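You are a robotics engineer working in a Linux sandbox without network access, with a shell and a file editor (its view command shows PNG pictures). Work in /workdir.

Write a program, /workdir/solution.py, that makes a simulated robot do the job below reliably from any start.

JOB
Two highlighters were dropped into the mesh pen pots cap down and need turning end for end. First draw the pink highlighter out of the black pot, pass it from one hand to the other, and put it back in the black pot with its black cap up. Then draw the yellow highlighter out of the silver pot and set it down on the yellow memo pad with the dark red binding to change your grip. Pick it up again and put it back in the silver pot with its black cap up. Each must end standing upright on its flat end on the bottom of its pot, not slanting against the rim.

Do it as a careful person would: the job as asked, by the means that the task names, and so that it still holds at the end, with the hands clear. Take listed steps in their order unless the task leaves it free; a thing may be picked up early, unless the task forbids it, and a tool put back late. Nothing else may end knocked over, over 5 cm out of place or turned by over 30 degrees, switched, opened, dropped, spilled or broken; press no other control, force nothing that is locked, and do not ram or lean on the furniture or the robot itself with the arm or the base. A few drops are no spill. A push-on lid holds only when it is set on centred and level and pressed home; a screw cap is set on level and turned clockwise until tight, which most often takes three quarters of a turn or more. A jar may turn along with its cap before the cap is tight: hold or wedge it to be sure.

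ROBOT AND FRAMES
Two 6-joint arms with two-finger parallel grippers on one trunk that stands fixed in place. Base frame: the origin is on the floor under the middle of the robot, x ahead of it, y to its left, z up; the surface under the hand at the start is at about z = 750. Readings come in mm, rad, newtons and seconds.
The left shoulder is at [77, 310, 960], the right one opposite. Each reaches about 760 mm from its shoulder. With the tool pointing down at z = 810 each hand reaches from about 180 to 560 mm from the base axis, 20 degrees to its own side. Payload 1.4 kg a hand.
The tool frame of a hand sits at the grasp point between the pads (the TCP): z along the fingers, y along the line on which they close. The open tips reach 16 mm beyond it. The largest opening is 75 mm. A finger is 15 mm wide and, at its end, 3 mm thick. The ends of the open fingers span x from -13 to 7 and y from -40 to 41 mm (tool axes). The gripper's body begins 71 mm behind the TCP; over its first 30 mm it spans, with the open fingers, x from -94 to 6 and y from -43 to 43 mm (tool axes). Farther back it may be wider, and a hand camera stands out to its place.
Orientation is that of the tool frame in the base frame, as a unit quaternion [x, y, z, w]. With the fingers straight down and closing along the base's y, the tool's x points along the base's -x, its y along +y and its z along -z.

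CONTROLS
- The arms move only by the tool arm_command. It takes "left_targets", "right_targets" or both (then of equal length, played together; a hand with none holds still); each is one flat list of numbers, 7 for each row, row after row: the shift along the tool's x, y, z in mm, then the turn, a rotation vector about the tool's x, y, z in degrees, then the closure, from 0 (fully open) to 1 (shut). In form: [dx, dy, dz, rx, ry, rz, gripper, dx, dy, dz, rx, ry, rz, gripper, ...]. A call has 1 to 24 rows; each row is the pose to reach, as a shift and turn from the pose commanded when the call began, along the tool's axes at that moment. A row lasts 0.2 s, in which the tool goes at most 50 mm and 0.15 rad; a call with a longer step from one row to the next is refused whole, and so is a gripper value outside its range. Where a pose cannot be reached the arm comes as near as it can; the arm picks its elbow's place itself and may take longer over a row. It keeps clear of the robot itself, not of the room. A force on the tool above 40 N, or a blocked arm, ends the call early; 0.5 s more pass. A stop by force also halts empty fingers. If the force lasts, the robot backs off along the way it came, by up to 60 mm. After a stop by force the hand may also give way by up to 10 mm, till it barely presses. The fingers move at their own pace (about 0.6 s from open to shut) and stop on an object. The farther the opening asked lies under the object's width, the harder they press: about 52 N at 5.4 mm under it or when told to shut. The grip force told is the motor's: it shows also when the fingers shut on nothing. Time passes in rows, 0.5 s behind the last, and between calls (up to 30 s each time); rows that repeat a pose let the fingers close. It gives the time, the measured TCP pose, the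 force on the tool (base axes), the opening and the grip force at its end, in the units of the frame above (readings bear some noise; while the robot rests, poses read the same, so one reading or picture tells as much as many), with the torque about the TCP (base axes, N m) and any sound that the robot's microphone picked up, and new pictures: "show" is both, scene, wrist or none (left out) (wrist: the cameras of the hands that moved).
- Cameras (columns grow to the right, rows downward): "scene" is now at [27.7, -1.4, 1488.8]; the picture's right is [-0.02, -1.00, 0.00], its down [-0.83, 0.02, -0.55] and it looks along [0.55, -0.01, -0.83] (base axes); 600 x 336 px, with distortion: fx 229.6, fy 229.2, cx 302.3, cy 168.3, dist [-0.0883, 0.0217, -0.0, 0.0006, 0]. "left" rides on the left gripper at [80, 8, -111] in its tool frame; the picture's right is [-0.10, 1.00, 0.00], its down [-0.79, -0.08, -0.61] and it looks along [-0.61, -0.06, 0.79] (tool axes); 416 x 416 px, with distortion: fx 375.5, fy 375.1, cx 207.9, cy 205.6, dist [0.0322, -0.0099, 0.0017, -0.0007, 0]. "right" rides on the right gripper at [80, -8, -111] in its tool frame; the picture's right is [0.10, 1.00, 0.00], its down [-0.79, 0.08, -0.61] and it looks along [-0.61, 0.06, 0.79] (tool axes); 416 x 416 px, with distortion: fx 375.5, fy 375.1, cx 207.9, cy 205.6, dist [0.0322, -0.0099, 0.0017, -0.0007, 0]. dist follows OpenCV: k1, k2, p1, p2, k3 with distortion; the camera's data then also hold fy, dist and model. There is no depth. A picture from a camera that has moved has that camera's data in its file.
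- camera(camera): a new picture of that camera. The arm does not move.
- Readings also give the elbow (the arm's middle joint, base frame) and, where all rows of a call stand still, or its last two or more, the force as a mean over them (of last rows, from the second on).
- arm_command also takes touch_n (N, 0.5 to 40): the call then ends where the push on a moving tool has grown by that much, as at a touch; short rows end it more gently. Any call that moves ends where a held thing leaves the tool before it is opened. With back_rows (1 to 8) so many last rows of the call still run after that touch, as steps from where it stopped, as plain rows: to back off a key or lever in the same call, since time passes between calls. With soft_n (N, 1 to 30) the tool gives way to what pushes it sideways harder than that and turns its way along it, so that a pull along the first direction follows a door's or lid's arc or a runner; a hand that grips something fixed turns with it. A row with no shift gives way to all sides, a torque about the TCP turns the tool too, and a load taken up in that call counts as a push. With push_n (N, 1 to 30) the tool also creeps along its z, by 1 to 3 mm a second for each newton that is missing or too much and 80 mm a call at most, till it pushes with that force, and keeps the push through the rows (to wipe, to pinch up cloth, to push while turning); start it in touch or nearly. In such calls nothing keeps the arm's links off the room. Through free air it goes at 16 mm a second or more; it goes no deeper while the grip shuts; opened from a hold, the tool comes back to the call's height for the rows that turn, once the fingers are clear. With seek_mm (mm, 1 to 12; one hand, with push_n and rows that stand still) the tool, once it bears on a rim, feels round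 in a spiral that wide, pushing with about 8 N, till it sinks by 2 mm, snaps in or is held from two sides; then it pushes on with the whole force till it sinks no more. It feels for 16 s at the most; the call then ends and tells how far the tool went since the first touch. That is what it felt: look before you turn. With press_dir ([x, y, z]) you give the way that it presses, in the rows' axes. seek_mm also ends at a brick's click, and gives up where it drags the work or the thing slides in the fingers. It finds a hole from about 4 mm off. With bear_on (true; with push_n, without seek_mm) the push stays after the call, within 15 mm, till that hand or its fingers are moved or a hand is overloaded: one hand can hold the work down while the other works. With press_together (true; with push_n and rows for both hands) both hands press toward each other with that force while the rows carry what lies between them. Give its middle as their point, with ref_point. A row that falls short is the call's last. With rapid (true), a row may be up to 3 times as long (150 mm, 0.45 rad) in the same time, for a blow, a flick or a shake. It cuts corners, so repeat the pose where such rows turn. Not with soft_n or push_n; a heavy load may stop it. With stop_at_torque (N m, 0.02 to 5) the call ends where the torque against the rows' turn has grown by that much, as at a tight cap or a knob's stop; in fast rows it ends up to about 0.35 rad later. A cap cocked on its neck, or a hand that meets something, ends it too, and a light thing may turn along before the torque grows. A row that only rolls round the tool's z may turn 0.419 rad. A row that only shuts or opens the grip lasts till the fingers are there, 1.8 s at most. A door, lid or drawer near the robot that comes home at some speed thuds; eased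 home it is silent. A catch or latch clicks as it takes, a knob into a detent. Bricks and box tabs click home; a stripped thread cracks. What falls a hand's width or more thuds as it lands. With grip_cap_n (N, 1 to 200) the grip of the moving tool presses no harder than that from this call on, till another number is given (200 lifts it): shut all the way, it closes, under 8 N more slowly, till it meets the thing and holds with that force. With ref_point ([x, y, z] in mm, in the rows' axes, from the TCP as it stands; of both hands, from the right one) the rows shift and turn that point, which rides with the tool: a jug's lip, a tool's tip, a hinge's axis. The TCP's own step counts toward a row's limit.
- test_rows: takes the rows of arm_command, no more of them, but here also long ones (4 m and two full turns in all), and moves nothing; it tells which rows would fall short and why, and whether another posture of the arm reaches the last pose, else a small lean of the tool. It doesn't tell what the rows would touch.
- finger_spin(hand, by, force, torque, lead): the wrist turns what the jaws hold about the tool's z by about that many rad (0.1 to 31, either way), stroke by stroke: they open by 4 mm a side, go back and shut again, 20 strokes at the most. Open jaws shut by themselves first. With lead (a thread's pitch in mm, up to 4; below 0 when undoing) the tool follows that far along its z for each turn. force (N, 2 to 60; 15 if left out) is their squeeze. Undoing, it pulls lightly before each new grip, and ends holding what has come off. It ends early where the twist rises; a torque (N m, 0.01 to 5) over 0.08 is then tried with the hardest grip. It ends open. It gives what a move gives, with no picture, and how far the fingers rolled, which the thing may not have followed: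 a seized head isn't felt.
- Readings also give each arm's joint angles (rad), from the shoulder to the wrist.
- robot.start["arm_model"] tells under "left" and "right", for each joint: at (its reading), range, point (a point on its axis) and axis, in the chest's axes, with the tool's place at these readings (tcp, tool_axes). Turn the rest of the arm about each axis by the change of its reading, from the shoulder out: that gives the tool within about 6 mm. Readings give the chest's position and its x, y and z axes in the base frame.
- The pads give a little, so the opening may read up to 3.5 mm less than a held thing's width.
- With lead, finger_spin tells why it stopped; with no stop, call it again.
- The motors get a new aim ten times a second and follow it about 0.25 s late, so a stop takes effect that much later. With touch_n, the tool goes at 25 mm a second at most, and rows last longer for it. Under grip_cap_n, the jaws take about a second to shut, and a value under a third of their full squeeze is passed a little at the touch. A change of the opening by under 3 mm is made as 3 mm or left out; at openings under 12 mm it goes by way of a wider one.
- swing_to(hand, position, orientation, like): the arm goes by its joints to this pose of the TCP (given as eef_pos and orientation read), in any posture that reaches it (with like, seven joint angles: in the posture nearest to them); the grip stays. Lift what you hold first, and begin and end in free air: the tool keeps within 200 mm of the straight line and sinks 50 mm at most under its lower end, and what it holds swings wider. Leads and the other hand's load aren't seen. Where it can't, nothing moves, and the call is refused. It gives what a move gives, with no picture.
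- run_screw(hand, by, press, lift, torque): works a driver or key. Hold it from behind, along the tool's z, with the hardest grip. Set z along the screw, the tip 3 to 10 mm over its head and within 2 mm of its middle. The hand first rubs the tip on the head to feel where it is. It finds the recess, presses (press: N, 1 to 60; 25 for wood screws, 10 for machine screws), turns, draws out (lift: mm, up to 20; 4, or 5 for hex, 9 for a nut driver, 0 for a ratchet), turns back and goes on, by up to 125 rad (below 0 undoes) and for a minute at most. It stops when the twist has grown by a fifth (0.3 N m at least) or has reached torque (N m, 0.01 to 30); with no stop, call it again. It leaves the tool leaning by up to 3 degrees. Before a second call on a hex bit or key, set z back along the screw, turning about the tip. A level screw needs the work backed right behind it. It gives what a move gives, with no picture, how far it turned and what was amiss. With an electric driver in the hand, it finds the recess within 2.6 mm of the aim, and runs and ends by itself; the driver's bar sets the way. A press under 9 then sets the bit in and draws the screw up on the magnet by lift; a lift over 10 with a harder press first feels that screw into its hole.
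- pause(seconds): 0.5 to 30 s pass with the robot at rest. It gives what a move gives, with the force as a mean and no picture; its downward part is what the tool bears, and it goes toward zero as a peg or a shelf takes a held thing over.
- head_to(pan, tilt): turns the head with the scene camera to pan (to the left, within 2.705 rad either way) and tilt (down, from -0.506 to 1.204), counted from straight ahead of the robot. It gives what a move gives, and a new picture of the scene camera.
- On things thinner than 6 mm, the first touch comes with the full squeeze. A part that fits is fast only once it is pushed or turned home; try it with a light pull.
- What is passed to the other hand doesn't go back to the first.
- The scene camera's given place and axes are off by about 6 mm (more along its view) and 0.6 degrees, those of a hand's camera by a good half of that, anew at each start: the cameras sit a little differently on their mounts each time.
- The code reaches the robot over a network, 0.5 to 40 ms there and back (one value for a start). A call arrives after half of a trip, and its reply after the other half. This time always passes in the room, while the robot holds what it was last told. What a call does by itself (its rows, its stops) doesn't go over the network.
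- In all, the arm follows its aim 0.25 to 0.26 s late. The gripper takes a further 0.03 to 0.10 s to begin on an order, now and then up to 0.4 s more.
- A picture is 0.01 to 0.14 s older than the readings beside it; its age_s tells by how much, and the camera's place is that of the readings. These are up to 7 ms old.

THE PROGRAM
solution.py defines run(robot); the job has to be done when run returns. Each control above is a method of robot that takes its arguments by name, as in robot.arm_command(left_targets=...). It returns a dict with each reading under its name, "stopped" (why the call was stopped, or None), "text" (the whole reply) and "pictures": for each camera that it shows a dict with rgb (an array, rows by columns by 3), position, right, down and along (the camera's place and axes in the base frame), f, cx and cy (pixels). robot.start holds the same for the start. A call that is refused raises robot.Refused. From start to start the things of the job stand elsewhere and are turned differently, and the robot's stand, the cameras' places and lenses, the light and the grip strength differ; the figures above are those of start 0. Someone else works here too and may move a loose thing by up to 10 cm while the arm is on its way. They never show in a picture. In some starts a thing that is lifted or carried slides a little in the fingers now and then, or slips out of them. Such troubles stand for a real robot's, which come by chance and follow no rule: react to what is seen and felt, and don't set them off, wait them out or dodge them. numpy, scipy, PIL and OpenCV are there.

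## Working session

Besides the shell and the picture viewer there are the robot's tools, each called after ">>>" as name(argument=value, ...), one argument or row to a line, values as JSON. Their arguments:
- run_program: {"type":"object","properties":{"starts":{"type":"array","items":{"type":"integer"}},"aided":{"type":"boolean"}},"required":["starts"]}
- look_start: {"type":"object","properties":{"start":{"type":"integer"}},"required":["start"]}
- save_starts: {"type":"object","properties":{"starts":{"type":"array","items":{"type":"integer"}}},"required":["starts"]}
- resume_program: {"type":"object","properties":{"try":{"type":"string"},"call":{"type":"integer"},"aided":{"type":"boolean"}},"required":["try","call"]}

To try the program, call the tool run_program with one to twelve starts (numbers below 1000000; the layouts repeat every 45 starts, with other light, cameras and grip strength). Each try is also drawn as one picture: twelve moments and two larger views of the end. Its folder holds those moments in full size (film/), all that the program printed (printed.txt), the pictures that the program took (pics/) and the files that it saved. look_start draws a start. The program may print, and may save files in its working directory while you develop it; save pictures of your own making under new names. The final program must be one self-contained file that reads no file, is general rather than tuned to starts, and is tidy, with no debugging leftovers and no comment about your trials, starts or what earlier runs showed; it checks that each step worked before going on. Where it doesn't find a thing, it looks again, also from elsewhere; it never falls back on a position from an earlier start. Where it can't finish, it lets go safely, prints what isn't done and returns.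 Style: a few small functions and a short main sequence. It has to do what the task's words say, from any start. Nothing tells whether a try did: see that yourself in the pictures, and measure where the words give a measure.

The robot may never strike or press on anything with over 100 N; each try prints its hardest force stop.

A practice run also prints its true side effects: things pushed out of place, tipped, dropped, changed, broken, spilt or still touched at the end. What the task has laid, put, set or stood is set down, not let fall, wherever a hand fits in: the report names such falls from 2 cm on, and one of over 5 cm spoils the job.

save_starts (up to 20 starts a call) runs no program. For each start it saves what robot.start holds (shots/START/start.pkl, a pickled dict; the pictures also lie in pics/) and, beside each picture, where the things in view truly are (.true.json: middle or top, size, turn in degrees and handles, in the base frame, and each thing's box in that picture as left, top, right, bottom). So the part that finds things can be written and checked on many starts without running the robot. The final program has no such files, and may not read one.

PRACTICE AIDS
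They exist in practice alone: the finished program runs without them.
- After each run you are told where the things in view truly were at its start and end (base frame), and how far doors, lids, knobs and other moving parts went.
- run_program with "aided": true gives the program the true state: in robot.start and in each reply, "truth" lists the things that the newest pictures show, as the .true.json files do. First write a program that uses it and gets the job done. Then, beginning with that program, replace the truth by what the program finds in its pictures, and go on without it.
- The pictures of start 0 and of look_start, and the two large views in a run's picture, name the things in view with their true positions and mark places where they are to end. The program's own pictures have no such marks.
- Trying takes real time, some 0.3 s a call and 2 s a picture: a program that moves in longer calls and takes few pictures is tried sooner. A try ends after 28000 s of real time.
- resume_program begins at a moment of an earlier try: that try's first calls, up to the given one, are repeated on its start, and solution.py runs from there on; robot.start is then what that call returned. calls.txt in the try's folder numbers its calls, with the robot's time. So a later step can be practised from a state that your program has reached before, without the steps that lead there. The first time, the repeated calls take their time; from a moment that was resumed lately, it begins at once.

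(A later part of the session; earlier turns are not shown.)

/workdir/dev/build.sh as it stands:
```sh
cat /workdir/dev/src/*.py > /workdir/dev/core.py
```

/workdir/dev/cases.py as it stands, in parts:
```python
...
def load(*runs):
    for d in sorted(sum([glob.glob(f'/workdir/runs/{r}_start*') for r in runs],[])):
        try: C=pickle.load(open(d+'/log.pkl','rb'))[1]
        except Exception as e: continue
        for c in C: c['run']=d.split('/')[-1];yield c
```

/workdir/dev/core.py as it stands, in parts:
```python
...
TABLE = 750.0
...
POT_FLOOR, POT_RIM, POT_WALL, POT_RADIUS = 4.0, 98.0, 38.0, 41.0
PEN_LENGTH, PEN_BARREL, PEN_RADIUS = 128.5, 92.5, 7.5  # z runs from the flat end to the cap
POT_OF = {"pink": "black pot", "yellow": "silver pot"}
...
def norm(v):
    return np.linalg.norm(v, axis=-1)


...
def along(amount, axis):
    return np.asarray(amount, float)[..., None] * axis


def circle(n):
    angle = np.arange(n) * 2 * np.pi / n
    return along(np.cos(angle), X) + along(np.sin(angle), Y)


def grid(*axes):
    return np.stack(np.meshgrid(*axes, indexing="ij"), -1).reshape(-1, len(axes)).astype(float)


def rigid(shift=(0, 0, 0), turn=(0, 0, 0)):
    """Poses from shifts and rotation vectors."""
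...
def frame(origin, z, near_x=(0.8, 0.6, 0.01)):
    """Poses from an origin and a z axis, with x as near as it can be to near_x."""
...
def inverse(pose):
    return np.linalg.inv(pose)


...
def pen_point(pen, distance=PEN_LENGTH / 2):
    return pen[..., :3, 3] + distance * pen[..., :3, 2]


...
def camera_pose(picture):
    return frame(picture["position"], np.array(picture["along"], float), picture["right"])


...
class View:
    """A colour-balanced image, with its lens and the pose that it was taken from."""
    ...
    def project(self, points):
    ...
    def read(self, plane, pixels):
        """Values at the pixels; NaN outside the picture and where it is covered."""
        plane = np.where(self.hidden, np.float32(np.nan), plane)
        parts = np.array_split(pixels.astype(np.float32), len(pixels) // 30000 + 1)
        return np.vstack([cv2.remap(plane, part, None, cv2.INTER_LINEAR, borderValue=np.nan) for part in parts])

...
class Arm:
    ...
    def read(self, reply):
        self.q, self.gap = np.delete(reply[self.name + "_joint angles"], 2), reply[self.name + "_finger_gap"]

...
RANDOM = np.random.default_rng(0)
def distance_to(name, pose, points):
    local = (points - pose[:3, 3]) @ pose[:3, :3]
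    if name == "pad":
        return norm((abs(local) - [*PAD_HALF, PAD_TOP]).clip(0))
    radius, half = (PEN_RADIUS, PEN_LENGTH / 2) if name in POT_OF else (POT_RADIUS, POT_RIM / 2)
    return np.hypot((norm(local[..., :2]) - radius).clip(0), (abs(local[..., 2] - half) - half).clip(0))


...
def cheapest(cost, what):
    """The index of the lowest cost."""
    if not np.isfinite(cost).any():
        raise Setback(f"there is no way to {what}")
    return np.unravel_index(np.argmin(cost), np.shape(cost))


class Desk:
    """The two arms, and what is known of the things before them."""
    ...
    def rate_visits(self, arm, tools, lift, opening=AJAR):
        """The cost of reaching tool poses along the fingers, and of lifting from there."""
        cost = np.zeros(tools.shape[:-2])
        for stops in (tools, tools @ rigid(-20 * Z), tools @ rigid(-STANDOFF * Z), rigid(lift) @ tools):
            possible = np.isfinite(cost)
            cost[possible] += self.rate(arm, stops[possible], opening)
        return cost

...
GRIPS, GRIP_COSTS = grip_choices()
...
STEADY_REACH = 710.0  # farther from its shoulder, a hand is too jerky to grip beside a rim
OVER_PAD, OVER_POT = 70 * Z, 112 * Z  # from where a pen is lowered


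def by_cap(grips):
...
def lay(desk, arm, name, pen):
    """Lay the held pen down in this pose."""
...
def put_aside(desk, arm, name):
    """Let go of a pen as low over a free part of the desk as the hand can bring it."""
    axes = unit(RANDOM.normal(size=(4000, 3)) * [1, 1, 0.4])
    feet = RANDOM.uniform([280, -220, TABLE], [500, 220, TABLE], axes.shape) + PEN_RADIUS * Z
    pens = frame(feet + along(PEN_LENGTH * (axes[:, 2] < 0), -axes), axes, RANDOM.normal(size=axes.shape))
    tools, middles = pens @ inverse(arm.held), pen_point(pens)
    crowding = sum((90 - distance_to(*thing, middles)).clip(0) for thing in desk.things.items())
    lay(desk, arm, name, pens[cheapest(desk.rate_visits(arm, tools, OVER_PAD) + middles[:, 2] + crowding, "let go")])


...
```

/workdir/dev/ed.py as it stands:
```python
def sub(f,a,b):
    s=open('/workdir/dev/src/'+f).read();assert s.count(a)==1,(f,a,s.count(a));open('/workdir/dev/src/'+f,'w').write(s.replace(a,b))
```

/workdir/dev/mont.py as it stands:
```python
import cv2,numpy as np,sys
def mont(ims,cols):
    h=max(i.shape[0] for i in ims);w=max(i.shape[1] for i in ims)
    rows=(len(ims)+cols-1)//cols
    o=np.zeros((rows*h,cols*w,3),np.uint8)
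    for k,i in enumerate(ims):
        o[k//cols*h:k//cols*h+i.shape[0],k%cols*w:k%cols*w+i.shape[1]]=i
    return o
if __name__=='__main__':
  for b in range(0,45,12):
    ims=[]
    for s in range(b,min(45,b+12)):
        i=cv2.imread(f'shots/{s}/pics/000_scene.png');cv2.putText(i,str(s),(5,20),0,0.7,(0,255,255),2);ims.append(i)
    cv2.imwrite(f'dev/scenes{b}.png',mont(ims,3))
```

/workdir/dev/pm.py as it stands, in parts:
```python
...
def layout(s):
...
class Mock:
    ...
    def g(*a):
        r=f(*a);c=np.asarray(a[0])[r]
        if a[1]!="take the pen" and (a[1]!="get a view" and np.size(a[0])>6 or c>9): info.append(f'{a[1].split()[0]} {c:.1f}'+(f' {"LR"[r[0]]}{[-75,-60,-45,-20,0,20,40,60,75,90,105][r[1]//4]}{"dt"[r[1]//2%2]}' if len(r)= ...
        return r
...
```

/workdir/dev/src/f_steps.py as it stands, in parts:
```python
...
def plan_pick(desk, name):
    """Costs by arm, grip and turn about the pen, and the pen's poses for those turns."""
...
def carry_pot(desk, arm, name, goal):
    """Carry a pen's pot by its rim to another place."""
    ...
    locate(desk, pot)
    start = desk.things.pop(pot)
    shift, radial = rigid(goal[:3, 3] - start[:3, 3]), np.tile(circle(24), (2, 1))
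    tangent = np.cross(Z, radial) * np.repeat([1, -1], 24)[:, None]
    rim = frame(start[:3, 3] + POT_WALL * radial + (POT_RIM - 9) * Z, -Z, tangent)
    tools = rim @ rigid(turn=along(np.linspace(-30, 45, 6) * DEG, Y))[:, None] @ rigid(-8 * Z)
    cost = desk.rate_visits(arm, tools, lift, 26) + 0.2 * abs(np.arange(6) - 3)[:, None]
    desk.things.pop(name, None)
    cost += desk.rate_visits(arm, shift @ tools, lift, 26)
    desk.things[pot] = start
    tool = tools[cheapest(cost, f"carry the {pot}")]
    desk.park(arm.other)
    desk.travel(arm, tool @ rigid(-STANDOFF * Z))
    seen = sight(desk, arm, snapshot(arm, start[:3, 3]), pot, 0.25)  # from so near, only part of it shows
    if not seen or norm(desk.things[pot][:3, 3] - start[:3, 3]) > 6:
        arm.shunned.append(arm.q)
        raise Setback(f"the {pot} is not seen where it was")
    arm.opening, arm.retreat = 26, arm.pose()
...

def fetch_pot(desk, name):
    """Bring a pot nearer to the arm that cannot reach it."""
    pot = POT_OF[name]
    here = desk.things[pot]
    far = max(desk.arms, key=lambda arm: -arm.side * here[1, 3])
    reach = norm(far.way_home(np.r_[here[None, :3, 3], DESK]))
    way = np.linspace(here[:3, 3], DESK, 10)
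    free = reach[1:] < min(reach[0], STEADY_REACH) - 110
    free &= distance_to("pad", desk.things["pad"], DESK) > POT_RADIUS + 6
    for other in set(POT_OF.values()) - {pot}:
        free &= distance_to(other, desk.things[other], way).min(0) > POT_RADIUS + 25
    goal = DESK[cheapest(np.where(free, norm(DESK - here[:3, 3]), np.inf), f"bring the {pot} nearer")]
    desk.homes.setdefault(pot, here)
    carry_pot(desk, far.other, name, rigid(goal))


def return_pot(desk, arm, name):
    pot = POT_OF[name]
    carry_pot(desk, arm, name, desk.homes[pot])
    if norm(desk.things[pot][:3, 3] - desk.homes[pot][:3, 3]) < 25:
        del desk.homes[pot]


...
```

```bash
cd /workdir/dev; awk '/LOCATE pink/{n++} n>=1' ../runs/030_start278/trace.txt | sed -n 1,50p | cut -c1-170; for r in 030_start323 027_start143 027_start188 027_start233 017_start53 018_start98; do echo $r; grep -m2 -B2 -A1 "plan grip the pink" ../runs/$r/trace.txt | cut -c1-170; grep "bring the" ../runs/$r/trace.txt; done; cat pm3.py
```

```text
[45 58s] LOCATE pink
[50 65s]  fit 14 black pot share 0.69 moved [-1.7 -0.5 -0.7  0.1 -0.   0. ] [613.3 254.5 749.3]
[53 68s]  fit 15 black pot share 0.69 moved [-2.   0.  -0.2  0.1  0.   0. ] [613.  255.  749.8]
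[53 68s]  fit 16 pink share 0.64 moved [-0.3 -1.3  0.7 -0.2 -0.1 -0. ] mid[614.7 247.4 811.6] ax[-15.7  48.1 -86.3] tilt 149.6
[53 68s] PICK pink
[53 68s]  plan bring the black pot nearer 245.9 [10659]
[53 68s] CARRY_POT left pink
[53 68s] LOCATE black pot
[56 73s]  fit 18 black pot share 0.63 moved [ 1.9 -0.5 -0.   0.1 -0.   0. ] [611.9 254.5 750. ]
[56 73s]  plan carry the black pot 0.9 [0, 6]
[59 78s]  fit 19 black pot share 0.55 moved [-2.3  2.7 -0.5  0.1 -0.   0. ] [612.7 257.7 749.5]
[60 79s]  glide left miss [-0.9 -0.   1.2  0.1  0.  -0.1] tol 3 at [595.6 292.5 867.6]
[62 82s]  glide left miss [0.2 0.2 1.  0.4 0.  0.1] tol 1.5 at [608.1 292.5 845.9]
[63 83s]  grip left 0.0 gap 3.4
[67 88s]  glide left miss [-1.6 -0.8 -0.6  0.4 -0.4  0.1] tol 2 at [608.1 292.5 865.9]
[70 96s]  glide left miss [ 0.1 -0.5  0.6 -0.1  0.   0.3] tol 2 at [466.   93.  865.9]
[73 100s]  glide left miss [ 1.6  0.2  0.9 -0.1  0.4  0.2] tol 2 at [466.   93.  845.9]
[74 101s]  grip left 26 gap 26.2
[75 103s]  glide left miss [ 2.9  2.  -1.6 -0.6  0.7  0.3] tol 10 at [429.   93.  912.2]
[75 103s] LOCATE black pot
[78 107s]  fit 20 black pot share 0.44 moved [ 0.9  1.5 -0.6 -0.   0.  -0. ] [470.9  56.5 749.4]
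[78 107s] LOCATE pink
[84 117s]  fit 21 black pot share 0.55 moved [ 0.6  4.5  0.6 -0.1  0.1  0. ] [470.6  54.5 750.6]
[87 121s]  fit 22 black pot share 0.49 moved [ 1.2  0.2  0.   0.   0.  -0. ] [471.2  55.2 750. ]
[87 121s]  fit 23 pink share 0.69 moved [ 0.1 -0.3  0.7  0.   0.  -0. ] mid[471.3  51.4 810.8] ax[-17.   51.1 -84.2] tilt 147.4
[87 121s] PICK pink
[87 121s] PRINT Setback: there is no way to bring the black pot nearer
[87 121s] RECOVER
[87 121s] LOCATE pink
[90 124s]  fit 25 black pot share 0.47 moved [ 1.2  0.9 -0.6 -0.   0.1 -0. ] [471.2  55.9 749.4]
[93 128s]  fit 26 black pot share 0.54 moved [ 0.6 -0.1 -0.2  0.   0.  -0. ] [470.6  54.9 749.8]
[93 128s]  fit 27 pink share 0.59 moved [-0.3 -0.2  0.5 -0.   0.   0. ] mid[471.5  50.2 810.6] ax[-17.9  51.5 -83.8] tilt 146.9
[93 128s] PICK pink
[93 128s]  plan bring the black pot nearer 110.2 [7828]
[93 128s] CARRY_POT left pink
[93 128s] LOCATE black pot
[96 132s]  fit 29 black pot share 0.57 moved [ 1.6  1.  -0.5 -0.1  0.  -0. ] [471.6  56.  749.5]
[96 132s]  plan carry the black pot 0.7 [0, 4]
[99 136s]  fit 30 black pot share 0.39 moved [-2.6  1.9  0.5  0.  -0.   0. ] [472.4  56.9 750.5]
[101 139s]  glide left miss [ 1.5 -0.1  0.  -0.   0.2  0. ] tol 3 at [476.3  97.2 867.6]
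[103 141s]  glide left miss [ 1.   0.5  1.   0.1  0.1 -0.1] tol 1.5 at [487.1  90.9 845.9]
[104 142s]  grip left 0.0 gap 3.4
[108 147s]  glide left miss [ 0.2 -0.7  0.5  0.1 -0.1  0.1] tol 2 at [487.1  90.9 865.9]
[110 152s]  glide left miss [ 0.8  1.   0.7  0.   0.2 -0.1] tol 2 at [405.5  14.9 865.9]
[112 155s]  glide left miss [ 1.  -0.9  1.2 -0.   0.3 -0. ] tol 2 at [405.5  14.9 845.9]
[113 156s]  grip left 26 gap 25.5
[114 158s]  glide left miss [ 5.3  1.  -0.7 -0.3  1.3  0.2] tol 10 at [373.5  34.5 912.2]
[114 158s] LOCATE black pot
[119 163s]  fit 31 black pot share 0.72 moved [-1.  -1.7 -0.6 -0.  -0.  -0. ] [389.  -16.7 749.4]
[119 163s] LOCATE pink
030_start323
[92 124s]  fit 23 pink share 0.69 moved [ 0.1 -0.3  0.6 -0.   0.1 -0. ] mid[460.   45.2 812.2] ax[-15.9  47.7 -86.4] tilt 149.8
[92 124s] PICK pink
[92 124s]  plan grip the pink pen 8.5 [1, 14, 15]
[94 127s] CLOSE_ON right alpha -20.0 skew 0.0 end [4.4 0.  1.6] flat mid[460.   45.2 812.5] ax[-15.9  47.7 -86.4] tilt 149.8
[53 67s]  plan bring the black pot nearer 254.6 [10306]
027_start143
[88 129s]  fit 23 pink share 0.72 moved [ 0.2 -1.   1.   0.  -0.  -0. ] mid[464.8  40.  811.6] ax[-17.3  47.7 -86.2] tilt 149.5
[88 129s] PICK pink
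[88 129s]  plan grip the pink pen 9.2 [1, 14, 15]
[90 133s] CLOSE_ON right alpha -20.0 skew 0.0 end [4.4 0.  1.6] flat mid[464.8  40.  812.4] ax[-17.3  47.7 -86.2] tilt 149.5
[54 77s]  plan bring the black pot nearer 253.7 [10481]
027_start188
[86 124s]  fit 23 pink share 0.74 moved [-0.3 -0.4  0.6  0.   0.1  0. ] mid[465.   45.1 811.7] ax[-17.8  47.9 -86. ] tilt 149.3
[86 124s] PICK pink
[86 124s]  plan grip the pink pen 10.0 [1, 14, 15]
[88 128s] CLOSE_ON right alpha -20.0 skew 0.0 end [4.4 0.  1.6] flat mid[465.   45.1 812.3] ax[-17.8  47.9 -86. ] tilt 149.3
[53 72s]  plan bring the black pot nearer 252.4 [10482]
027_start233
[92 130s]  fit 23 pink share 0.73 moved [-0.2 -0.9  0.7  0.   0.1 -0. ] mid[471.4  48.3 811.6] ax[-15.2  49.2 -85.7] tilt 149.0
[92 130s] PICK pink
[92 130s]  plan grip the pink pen 10.8 [1, 14, 15]
[94 134s] CLOSE_ON right alpha -20.0 skew 0.0 end [4.4 0.  1.6] flat mid[471.4  48.3 812.2] ax[-15.2  49.2 -85.7] tilt 149.0
[52 70s]  plan bring the black pot nearer 245.1 [10659]
017_start53
[86 115s]  fit 23 pink share 0.87 moved [ 0.1  0.1  0.7 -0.   0.1  0. ] mid[575.6 116.7 810.9] ax[-16.4  51.5 -84.1] tilt 147.3
[86 115s] PICK pink
[86 115s]  plan grip the pink pen 9.7 [1, 32, 29]
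[88 119s] CLOSE_ON right alpha 75.0 skew 0.0 end [-8.7  0.   1.4] flat mid[575.6 116.7 811.3] ax[-16.4  51.5 -84.1] tilt 147.3
[53 70s]  plan bring the black pot nearer 139.1 [14368]
018_start98
[128 181s]  fit 30 pink share 0.71 moved [-0.1 -0.5  0.7 -0.1  0.1 -0. ] mid[395.1  49.3 811.1] ax[-16.7  50.5 -84.7] tilt 147.9
[128 181s] PICK pink
[128 181s]  plan grip the pink pen 6.5 [1, 18, 0]
[130 185s] CLOSE_ON right alpha 0.0 skew 0.0 end [1. 0. 1.] flat mid[395.1  49.3 811.6] ax[-16.7  50.5 -84.7] tilt 147.9
[53 76s]  plan bring the black pot nearer 154.2 [14717]
[88 125s]  plan bring the black pot nearer 197.6 [8019]
from pm import *
ims=[]
for s in range(45):
    L=layout(s);im=np.full((260,330,3),255,np.uint8);P=lambda p:(int(165-p[1]*.4),int(330-p[0]*.45))
    for n,T in L.items():
        if n=='pad': cv2.fillConvexPoly(im,np.array([P(p) for p in apply(T,np.array([[1,1,0],[-1,1,0],[-1,-1,0],[1,-1,0]])*[52,74,0])]),(120,220,220))
        elif n in POT_OF: cv2.line(im,P(T[:3,3]),P(pen_point(T,128)),(200,0,200),3)
        else: cv2.circle(im,P(T[:3,3]),17,(0,0,0),1)
    cv2.putText(im,str(s),(5,25),0,.8,(0,0,255),2);cv2.rectangle(im,(0,0),(329,259),(0,0,0));ims.append(cv2.resize(im,None,fx=.6,fy=.6,interpolation=cv2.INTER_AREA))
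    if s in(10,34,39,41,0):print(s,{n:T[:2,3] for n,T in L.items()})
from mont import mont
cv2.imwrite('z.png',mont(ims,8))
```

```bash
cd /workdir/dev; cat pm.py pmall.sh; python - <<'E'
from ed import sub
s=open('src/f_steps.py').read()
a=s.index('def fetch_pot');b=s.index('def return_pot')
new='''def fetch_pot(desk, name):
    """Bring a pot to where the farther arm has a good choice of grips on its pen."""
    def cost_at(goal):
        shift = rigid(goal - way[0, 0])
        desk.things = before | {thing: shift @ before[thing] for thing in (pot, name)}
        return np.sort(plan_pick(desk, name)[0], None)[8] + norm(shift[:3, 3]) / 60

    pot, before = POT_OF[name], desk.things
    goals = grid(np.arange(340, 600, 35), np.arange(-140, 150, 35), [TABLE])
    way = np.linspace(before[pot][:3, 3], goals, 20)
    free = distance_to("pad", before["pad"], goals) > POT_RADIUS + 6
    for other in set(POT_OF.values()) - {pot}:
        room = distance_to(other, before[other], way)
        free &= room.min(0) >= room[0].clip(None, POT_RADIUS + 25)
    costs = [cost_at(goal) if clear else np.inf for goal, clear in zip(goals, free)]
    desk.things = before
    goal = goals[cheapest(costs, f"bring the {pot} nearer")]
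    desk.homes.setdefault(pot, before[pot])
    carry_pot(desk, max(desk.arms, key=lambda arm: arm.side * before[pot][1, 3]), name, rigid(goal))


'''
open('src/f_steps.py','w').write(s[:a]+new+s[b:])
E
python --version
```

```text
"planner test on a kinematic mock"
import sys,pickle,json,time,core
from core import *
np.set_printoptions(precision=1,suppress=True,linewidth=200)
def layout(s):
    T=[t for c in('scene','left','right') for t in json.load(open(f'/workdir/shots/{s}/pics/000_{c}.true.json'))['things']]
    pots=sorted({tuple((t.get('centre') or t['top'])[:2]) for t in T if t['name'].startswith('pen pot')},key=lambda c:-c[1])
    pad=[t for t in T if t['name']=='memo pad'][0];rng=np.random.default_rng(s)
    if len(pots)<2: pots=pots+[(470,-90)] if pots[0][1]>20 else [(520,170)]+pots
    out={'pad':rigid([*pad['centre'][:2],750],pad['yaw']*DEG*Z)}
    for (n,p),c in zip(POT_OF.items(),pots):
        c=np.r_[c,750.];out[p]=rigid(c);a=[t for t in T if t['name']=='highlighter' and norm(t['centre'][:2]-c[:2])<30]
        d=unit((a[0]['centre']-c)*[1,1,0]) if a else circle(360)[rng.integers(360)]
        foot=c-26.5*d+7.6*Z;P=frame(foot,c+28.5*d+98*Z-foot)@FLIP;out[n]=frame(P[:3,3],P[:3,2],Z)
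    return out
class Mock:
    class Refused(Exception): pass
    def __init__(s,n):
        s.start=pickle.load(open(f'/workdir/shots/{n}/start.pkl','rb'));s.r=dict(s.start);s.t=0;s.n=0
    def test_rows(s,**k): return {'text':''}
    def arm_command(s,show=None,**k):
        for h,side in(('left',1),('right',-1)):
            if h+'_targets' in k:
                a=np.reshape(k[h+'_targets'],(-1,7));assert len(a)<=24
                P=rigid(a[:,:3],a[:,3:6]*DEG);d=between(np.r_[np.eye(4)[None],P[:-1]],P)
                assert norm(d[:,:3]).max()<50 and norm(d[:,3:]).max()<.15,d
                arm=s.desk.arms[side<0];q=joints_for(side,links(side,arm.aim)[-1]@P[-1])-arm.lead
                s.r[h+'_joint angles']=np.insert(q,2,0);s.r[h+'_finger_gap']=max(14,75*(1-a[-1,6]))
        s.t+=.2*len(a)+.5;s.n+=1;s.r['stopped']=None;s.r['text']='';return s.r
core.snapshot=lambda arm,t:type('V',(),{'pose':arm.eye(arm.q)})
core.scores=lambda v,n,P:np.ones(len(P))
core.sight=lambda *a:True
core.watch_resting=lambda v,n,p,q:p
core.best_match=lambda v,n,P,l:P[len(P)//2]
core.fit=lambda v,n,p,*a:(p,1)
core.watch_held=lambda h,n,l:h.pose()@h.held
def _loc(d,n):
    if n not in d.things: d.things[n]=rigid(d.things[POT_OF[n]][:3,3]-d.homes[POT_OF[n]][:3,3])@layout(s)[n]
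core.locate=_loc
info=[]
def wrap(name):
    f=getattr(core,name)
    def g(*a):
        r=f(*a);c=np.asarray(a[0])[r]
        if a[1]!="take the pen" and (a[1]!="get a view" and np.size(a[0])>6 or c>9): info.append(f'{a[1].split()[0]} {c:.1f}'+(f' {"LR"[r[0]]}{[-75,-60,-45,-20,0,20,40,60,75,90,105][r[1]//4]}{"dt"[r[1]//2%2]}' if len(r)==3 else ''))
        return r
    setattr(core,name,g)
wrap('cheapest')
_co=core.close_on
def co(d,arm,pen,g,o):
    t=pen@inverse(g);P=[p for o in(40,27,14) for p in arm.parts(arm.solve(t),o)[:2]]
    r=min((distance_to(p,d.things[p],c)-rr).min() for c,rr in P for p in POT_OF.values())
    if r<20: info.append(f'room {r:.1f} s{abs(t[2,1]):.1f} reach {norm(t[:2,3]-[60,300*arm.side]):.0f}')
    return _co(d,arm,pen,g,o)
core.close_on=co
if __name__=='__main__':
  for s in (map(int,sys.argv[1:]) if sys.argv[1:] else range(45)):
    m=Mock(s);d=m.desk=Desk(m);d.things=layout(s);d.calibrated=True;t=time.process_time();info.clear()
    far=norm(d.things['black pot'][:2,3]-[60,-300])
    def say(*a):
        info.append('!'+' '.join(map(str,a)))
        if sum(x[0]=='!' for x in info)>2: raise KeyboardInterrupt
    core.print=say
    for n in POT_OF:
        try: info.append(str(core.persist(d,30,core.advance,n)))
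        except KeyboardInterrupt: info[:]=[x.lstrip('!') for x in info];d.arms[0].held=d.arms[1].held=None
    print(s,int(far),' | '.join(dict.fromkeys(info)),f't={m.t:.0f} n={m.n} cpu={time.process_time()-t:.0f}',flush=True)
(OMP_NUM_THREADS=1 python3 pm.py $(seq 0 22) > /tmp/a.txt &  OMP_NUM_THREADS=1 python3 pm.py $(seq 23 44) > /tmp/b.txt; wait); cat /tmp/a.txt /tmp/b.txt | sed 's/ | / /g; s/ t=.*//;s/grip //g;s/room/r/g;s/reach //g' | cut -c1-200
Python 3.13.15
```

```bash
cd /workdir/dev; python - <<'E'
from ed import sub
sub('f_steps.py', """    pot, before = POT_OF[name], desk.things
""", """    pot, before = POT_OF[name], desk.things
    desk.homes.setdefault(pot, before[pot])
""")
sub('f_steps.py', """    desk.homes.setdefault(pot, before[pot])
    carry_pot(desk, max""", """    carry_pot(desk, max""")
sub('f_steps.py', "shift = rigid(goal - way[0, 0])", "shift = rigid(goal - before[pot][:3, 3])")
sub('f_steps.py', """    cost += desk.rate_visits(arm, shift @ tools, lift, 26)
""", """    for share in (0.25, 0.5, 0.75, 1):
        cost += desk.rate_visits(arm, rigid(share * shift[:3, 3]) @ tools, lift, 26) / 2
""")
E
sh build.sh; cat > t21.py <<'E'
from pm import *
import pm
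pm.s=8
m=Mock(8);d=m.desk=Desk(m);d.things=layout(8);d.calibrated=True
print({k:v[:3,3] for k,v in d.things.items()})
_c=core.cheapest
def ch(c,w):
    if 'bring' in w: print(np.array(c).reshape(8,9)[::-1,::-1])
    return _c(c,w)
core.cheapest=ch
core.carry_pot=lambda d,a,n,g:print(a.name,g[:3,3])
t=time.process_time();fetch_pot(d,'pink');print(time.process_time()-t)
E
python t21.py; python pm.py 8
```

```text
{'pad': array([457., 166., 750.]), 'black pot': array([607., 267., 750.]), 'pink': array([619.7, 228.8, 867.4]), 'silver pot': array([550.,  -4., 750.]), 'yellow': array([570. ,  31. , 867.4])}
[[ inf  inf  inf  inf  inf  inf  inf  inf  inf]
 [ inf  inf  inf  inf  inf  inf  inf  inf  inf]
 [ inf  inf  inf  inf  inf  inf  inf  inf  inf]
 [ inf  inf  inf  inf  inf  inf  inf  inf  inf]
 [ inf  inf  inf 15.1  inf  inf  inf  inf  inf]
 [ inf  inf  inf 12.3 12.3  inf  inf  inf  inf]
 [ inf  inf  inf 12.  11.9 12.4  inf  inf  inf]
 [ inf  inf 11.8 11.8 12.2 12.5 12.9 13.2  inf]]
left [340.  70. 750.]
1.337421682
8 787 bring 11.8 | carry 1.1 | grip 4.3 R0t | room 4.5 s0.0 reach 443 | pass 6.1 | 5 | grip 15.9 L90t | room 2.0 s0.3 reach 571 | grip 2.9 L75t | 4 t=152 n=80 cpu=6
```

```bash
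cd /workdir/dev; cat > t22.py <<'E'
import json,glob,cv2,numpy as np
from core import *
from mont import mont
ims=[]
for r in('026_start143','025_start38','025_start44'):
    f=sorted(glob.glob(f'../runs/{r}/pics/*_scene.png'))[1];j=json.load(open(f[:-3]+'json'))
    if not ims: print(j.keys())
    j=j.get('camera',j)
    im=cv2.imread(f);v=View(j,camera_pose(j),im)
    im=cv2.resize((im*1.5).clip(0,255).astype(np.uint8),None,fx=2,fy=2)
    for x in range(150,451,50):
        P=v.project(grid([x],np.linspace(-300,300,13),[750]))*2
        for p in P: cv2.circle(im,tuple(p.astype(int)),2,(0,255,255),-1)
        cv2.putText(im,str(x),tuple((P[0]+[5,5]).astype(int)),0,.5,(0,255,255),1)
    ims.append(im[200:,250:1050])
cv2.imwrite('z.png',mont(ims,2))
E
python t22.py
```

```text
dict_keys(['position', 'right', 'down', 'along', 'f', 'cx', 'cy', 'fy', 'dist', 'model', 'age_s'])
```

View /workdir/dev/z.png

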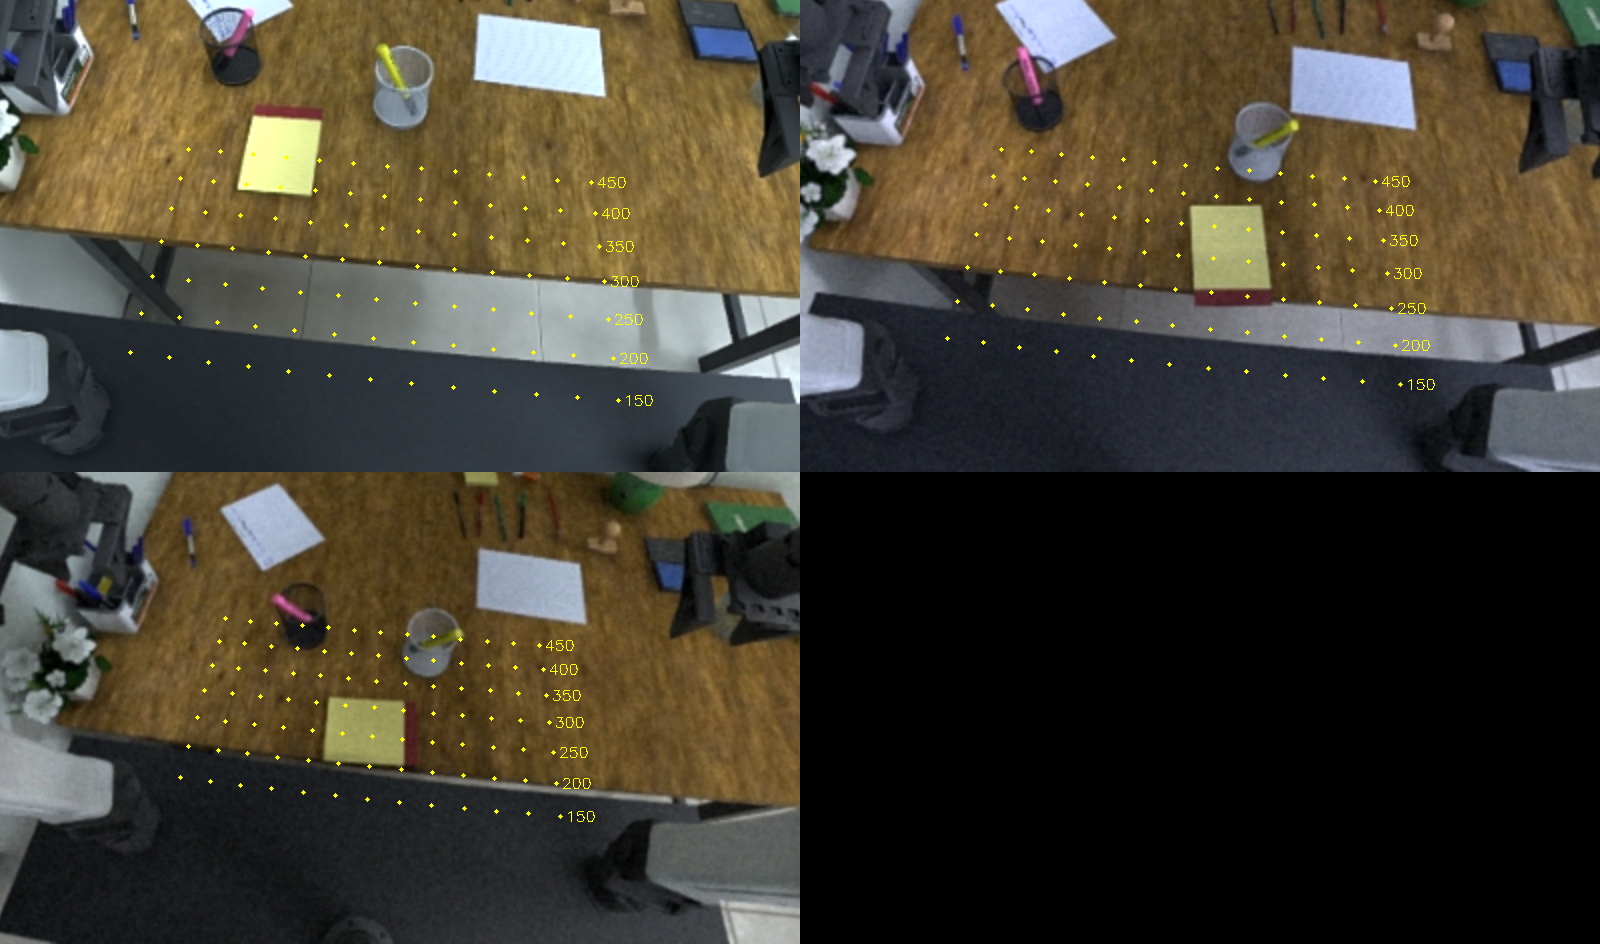

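```bash
cd /workdir/dev; python - <<'E'
from ed import sub
sub('f_steps.py', """OVER_PAD, OVER_POT = 70 * Z, 112 * Z  # from where a pen is lowered
""", """OVER_PAD, OVER_POT = 70 * Z, 112 * Z  # from where a pen is lowered
SPOTS = grid(np.arange(385, 570, 30), np.arange(-210, 220, 30), [TABLE])  # to put things down, clear of the edge
""")
sub('f_steps.py', """    goals = grid(np.arange(340, 600, 35), np.arange(-140, 150, 35), [TABLE])
    way = np.linspace(before[pot][:3, 3], goals, 20)
    free = distance_to("pad", before["pad"], goals) > POT_RADIUS + 6
""", """    way = np.linspace(before[pot][:3, 3], SPOTS, 20)
    free = distance_to("pad", before["pad"], SPOTS) > POT_RADIUS + 6
""")
sub('f_steps.py', "for goal, clear in zip(goals, free)]", "for goal, clear in zip(SPOTS, free)]")
sub('f_steps.py', "goal = goals[cheapest(costs", "goal = SPOTS[cheapest(costs")
sub('f_steps.py', """    feet = RANDOM.uniform([280, -220, TABLE], [500, 220, TABLE], axes.shape) + PEN_RADIUS * Z
    pens = frame(feet + along(PEN_LENGTH * (axes[:, 2] < 0), -axes), axes, RANDOM.normal(size=axes.shape))
    tools, middles = pens @ inverse(arm.held), pen_point(pens)
    crowding = sum((90 - distance_to(*thing, middles)).clip(0) for thing in desk.things.items())
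    lay(desk, arm, name, pens[cheapest(desk.rate_visits(arm, tools, OVER_PAD) + middles[:, 2] + crowding, "let go")])
""", """    middles = RANDOM.choice(SPOTS, len(axes)) + along(PEN_RADIUS + PEN_LENGTH / 2 * abs(axes[:, 2]), Z)
    pens = frame(middles - PEN_LENGTH / 2 * axes, axes, RANDOM.normal(size=axes.shape))
    crowding = sum((90 - distance_to(*thing, middles)).clip(0) for thing in desk.things.items())
    cost = desk.rate_visits(arm, pens @ inverse(arm.held), OVER_PAD) + middles[:, 2] + crowding
    lay(desk, arm, name, pens[cheapest(cost, "let go")])
""")
E
sh build.sh; sed -i 's/reshape(8,9)/reshape(7,15)/' t21.py; python t21.py; python pm.py 8; cat > t23.py <<'E'
from pm import *
import pm
core.lay=lambda d,a,n,p:out.append((pen_point(p).round().astype(int).tolist(),round(float(p[2,2]),2)))
for s in (8,0,12,44):
  out=[]
  for k in (0,9,18,21,30,33,43):
    m=Mock(s);d=m.desk=Desk(m);d.things=layout(s);d.calibrated=True;d.things.pop('pink')
    a=d.arms[k%2];a.held=GRIPS[k]
    try: put_aside(d,a,'pink')
    except Setback as e: out.append(str(e))
  print(s,out)
E
python t23.py; awk 'length>120' core.py
```

```text
{'pad': array([457., 166., 750.]), 'black pot': array([607., 267., 750.]), 'pink': array([619.7, 228.8, 867.4]), 'silver pot': array([550.,  -4., 750.]), 'yellow': array([570. ,  31. , 867.4])}
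[[ inf  inf  inf  inf  inf  inf  inf  inf  inf  inf  inf  inf  inf  inf  inf]
 [ inf  inf  inf  inf  inf  inf  inf  inf  inf  inf  inf  inf  inf  inf  inf]
 [ inf  inf  inf  inf  inf  inf  inf  inf  inf  inf  inf  inf  inf  inf  inf]
 [ inf  inf  inf  inf  inf  inf  inf  inf  inf  inf  inf  inf  inf  inf  inf]
 [ inf  inf  inf  inf  inf 16.1  inf  inf  inf  inf  inf  inf  inf  inf  inf]
 [ inf  inf  inf  inf  inf 12.3 12.5 12.3  inf  inf  inf  inf  inf  inf  inf]
 [ inf  inf  inf  inf  inf 11.7 12.1 12.5 12.3  inf  inf  inf  inf  inf  inf]]
left [385.  60. 750.]
0.9641065529999999
8 787 bring 11.7 | carry 0.9 | grip 4.5 R0t | room 5.0 s0.0 reach 466 | carry 0.8 | pass 6.1 | 5 | grip 15.9 L90t | room 2.0 s0.3 reach 571 | grip 2.9 L75t | 4 t=151 n=80 cpu=6
8 [([445, -90, 765], -0.12), ([565, -210, 763], 0.09), ([505, -150, 778], -0.33), ([535, -150, 775], 0.27), ([415, -60, 761], -0.06), ([385, -90, 766], 0.13), ([415, -150, 759], 0.03)]
0 [([505, 210, 763], -0.08), ([565, -180, 763], 0.08), ([385, 210, 790], -0.5), ([535, -180, 790], 0.51), ([385, 210, 782], -0.38), ([385, -210, 772], 0.23), ([565, -210, 769], 0.17)]
12 [([565, 120, 766], -0.13), ([415, -180, 767], 0.15), ([565, 90, 783], -0.4), ([385, -210, 780], 0.34), ([385, -150, 776], -0.29), ([415, -180, 768], 0.17), ([385, -180, 758], -0.01)]
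44 [([535, 30, 764], -0.11), ([565, 0, 763], 0.08), ([565, -120, 781], -0.37), ([535, -90, 773], 0.25), ([535, 30, 762], -0.07), ([565, -30, 770], 0.19), ([385, -210, 762], 0.06)]
```

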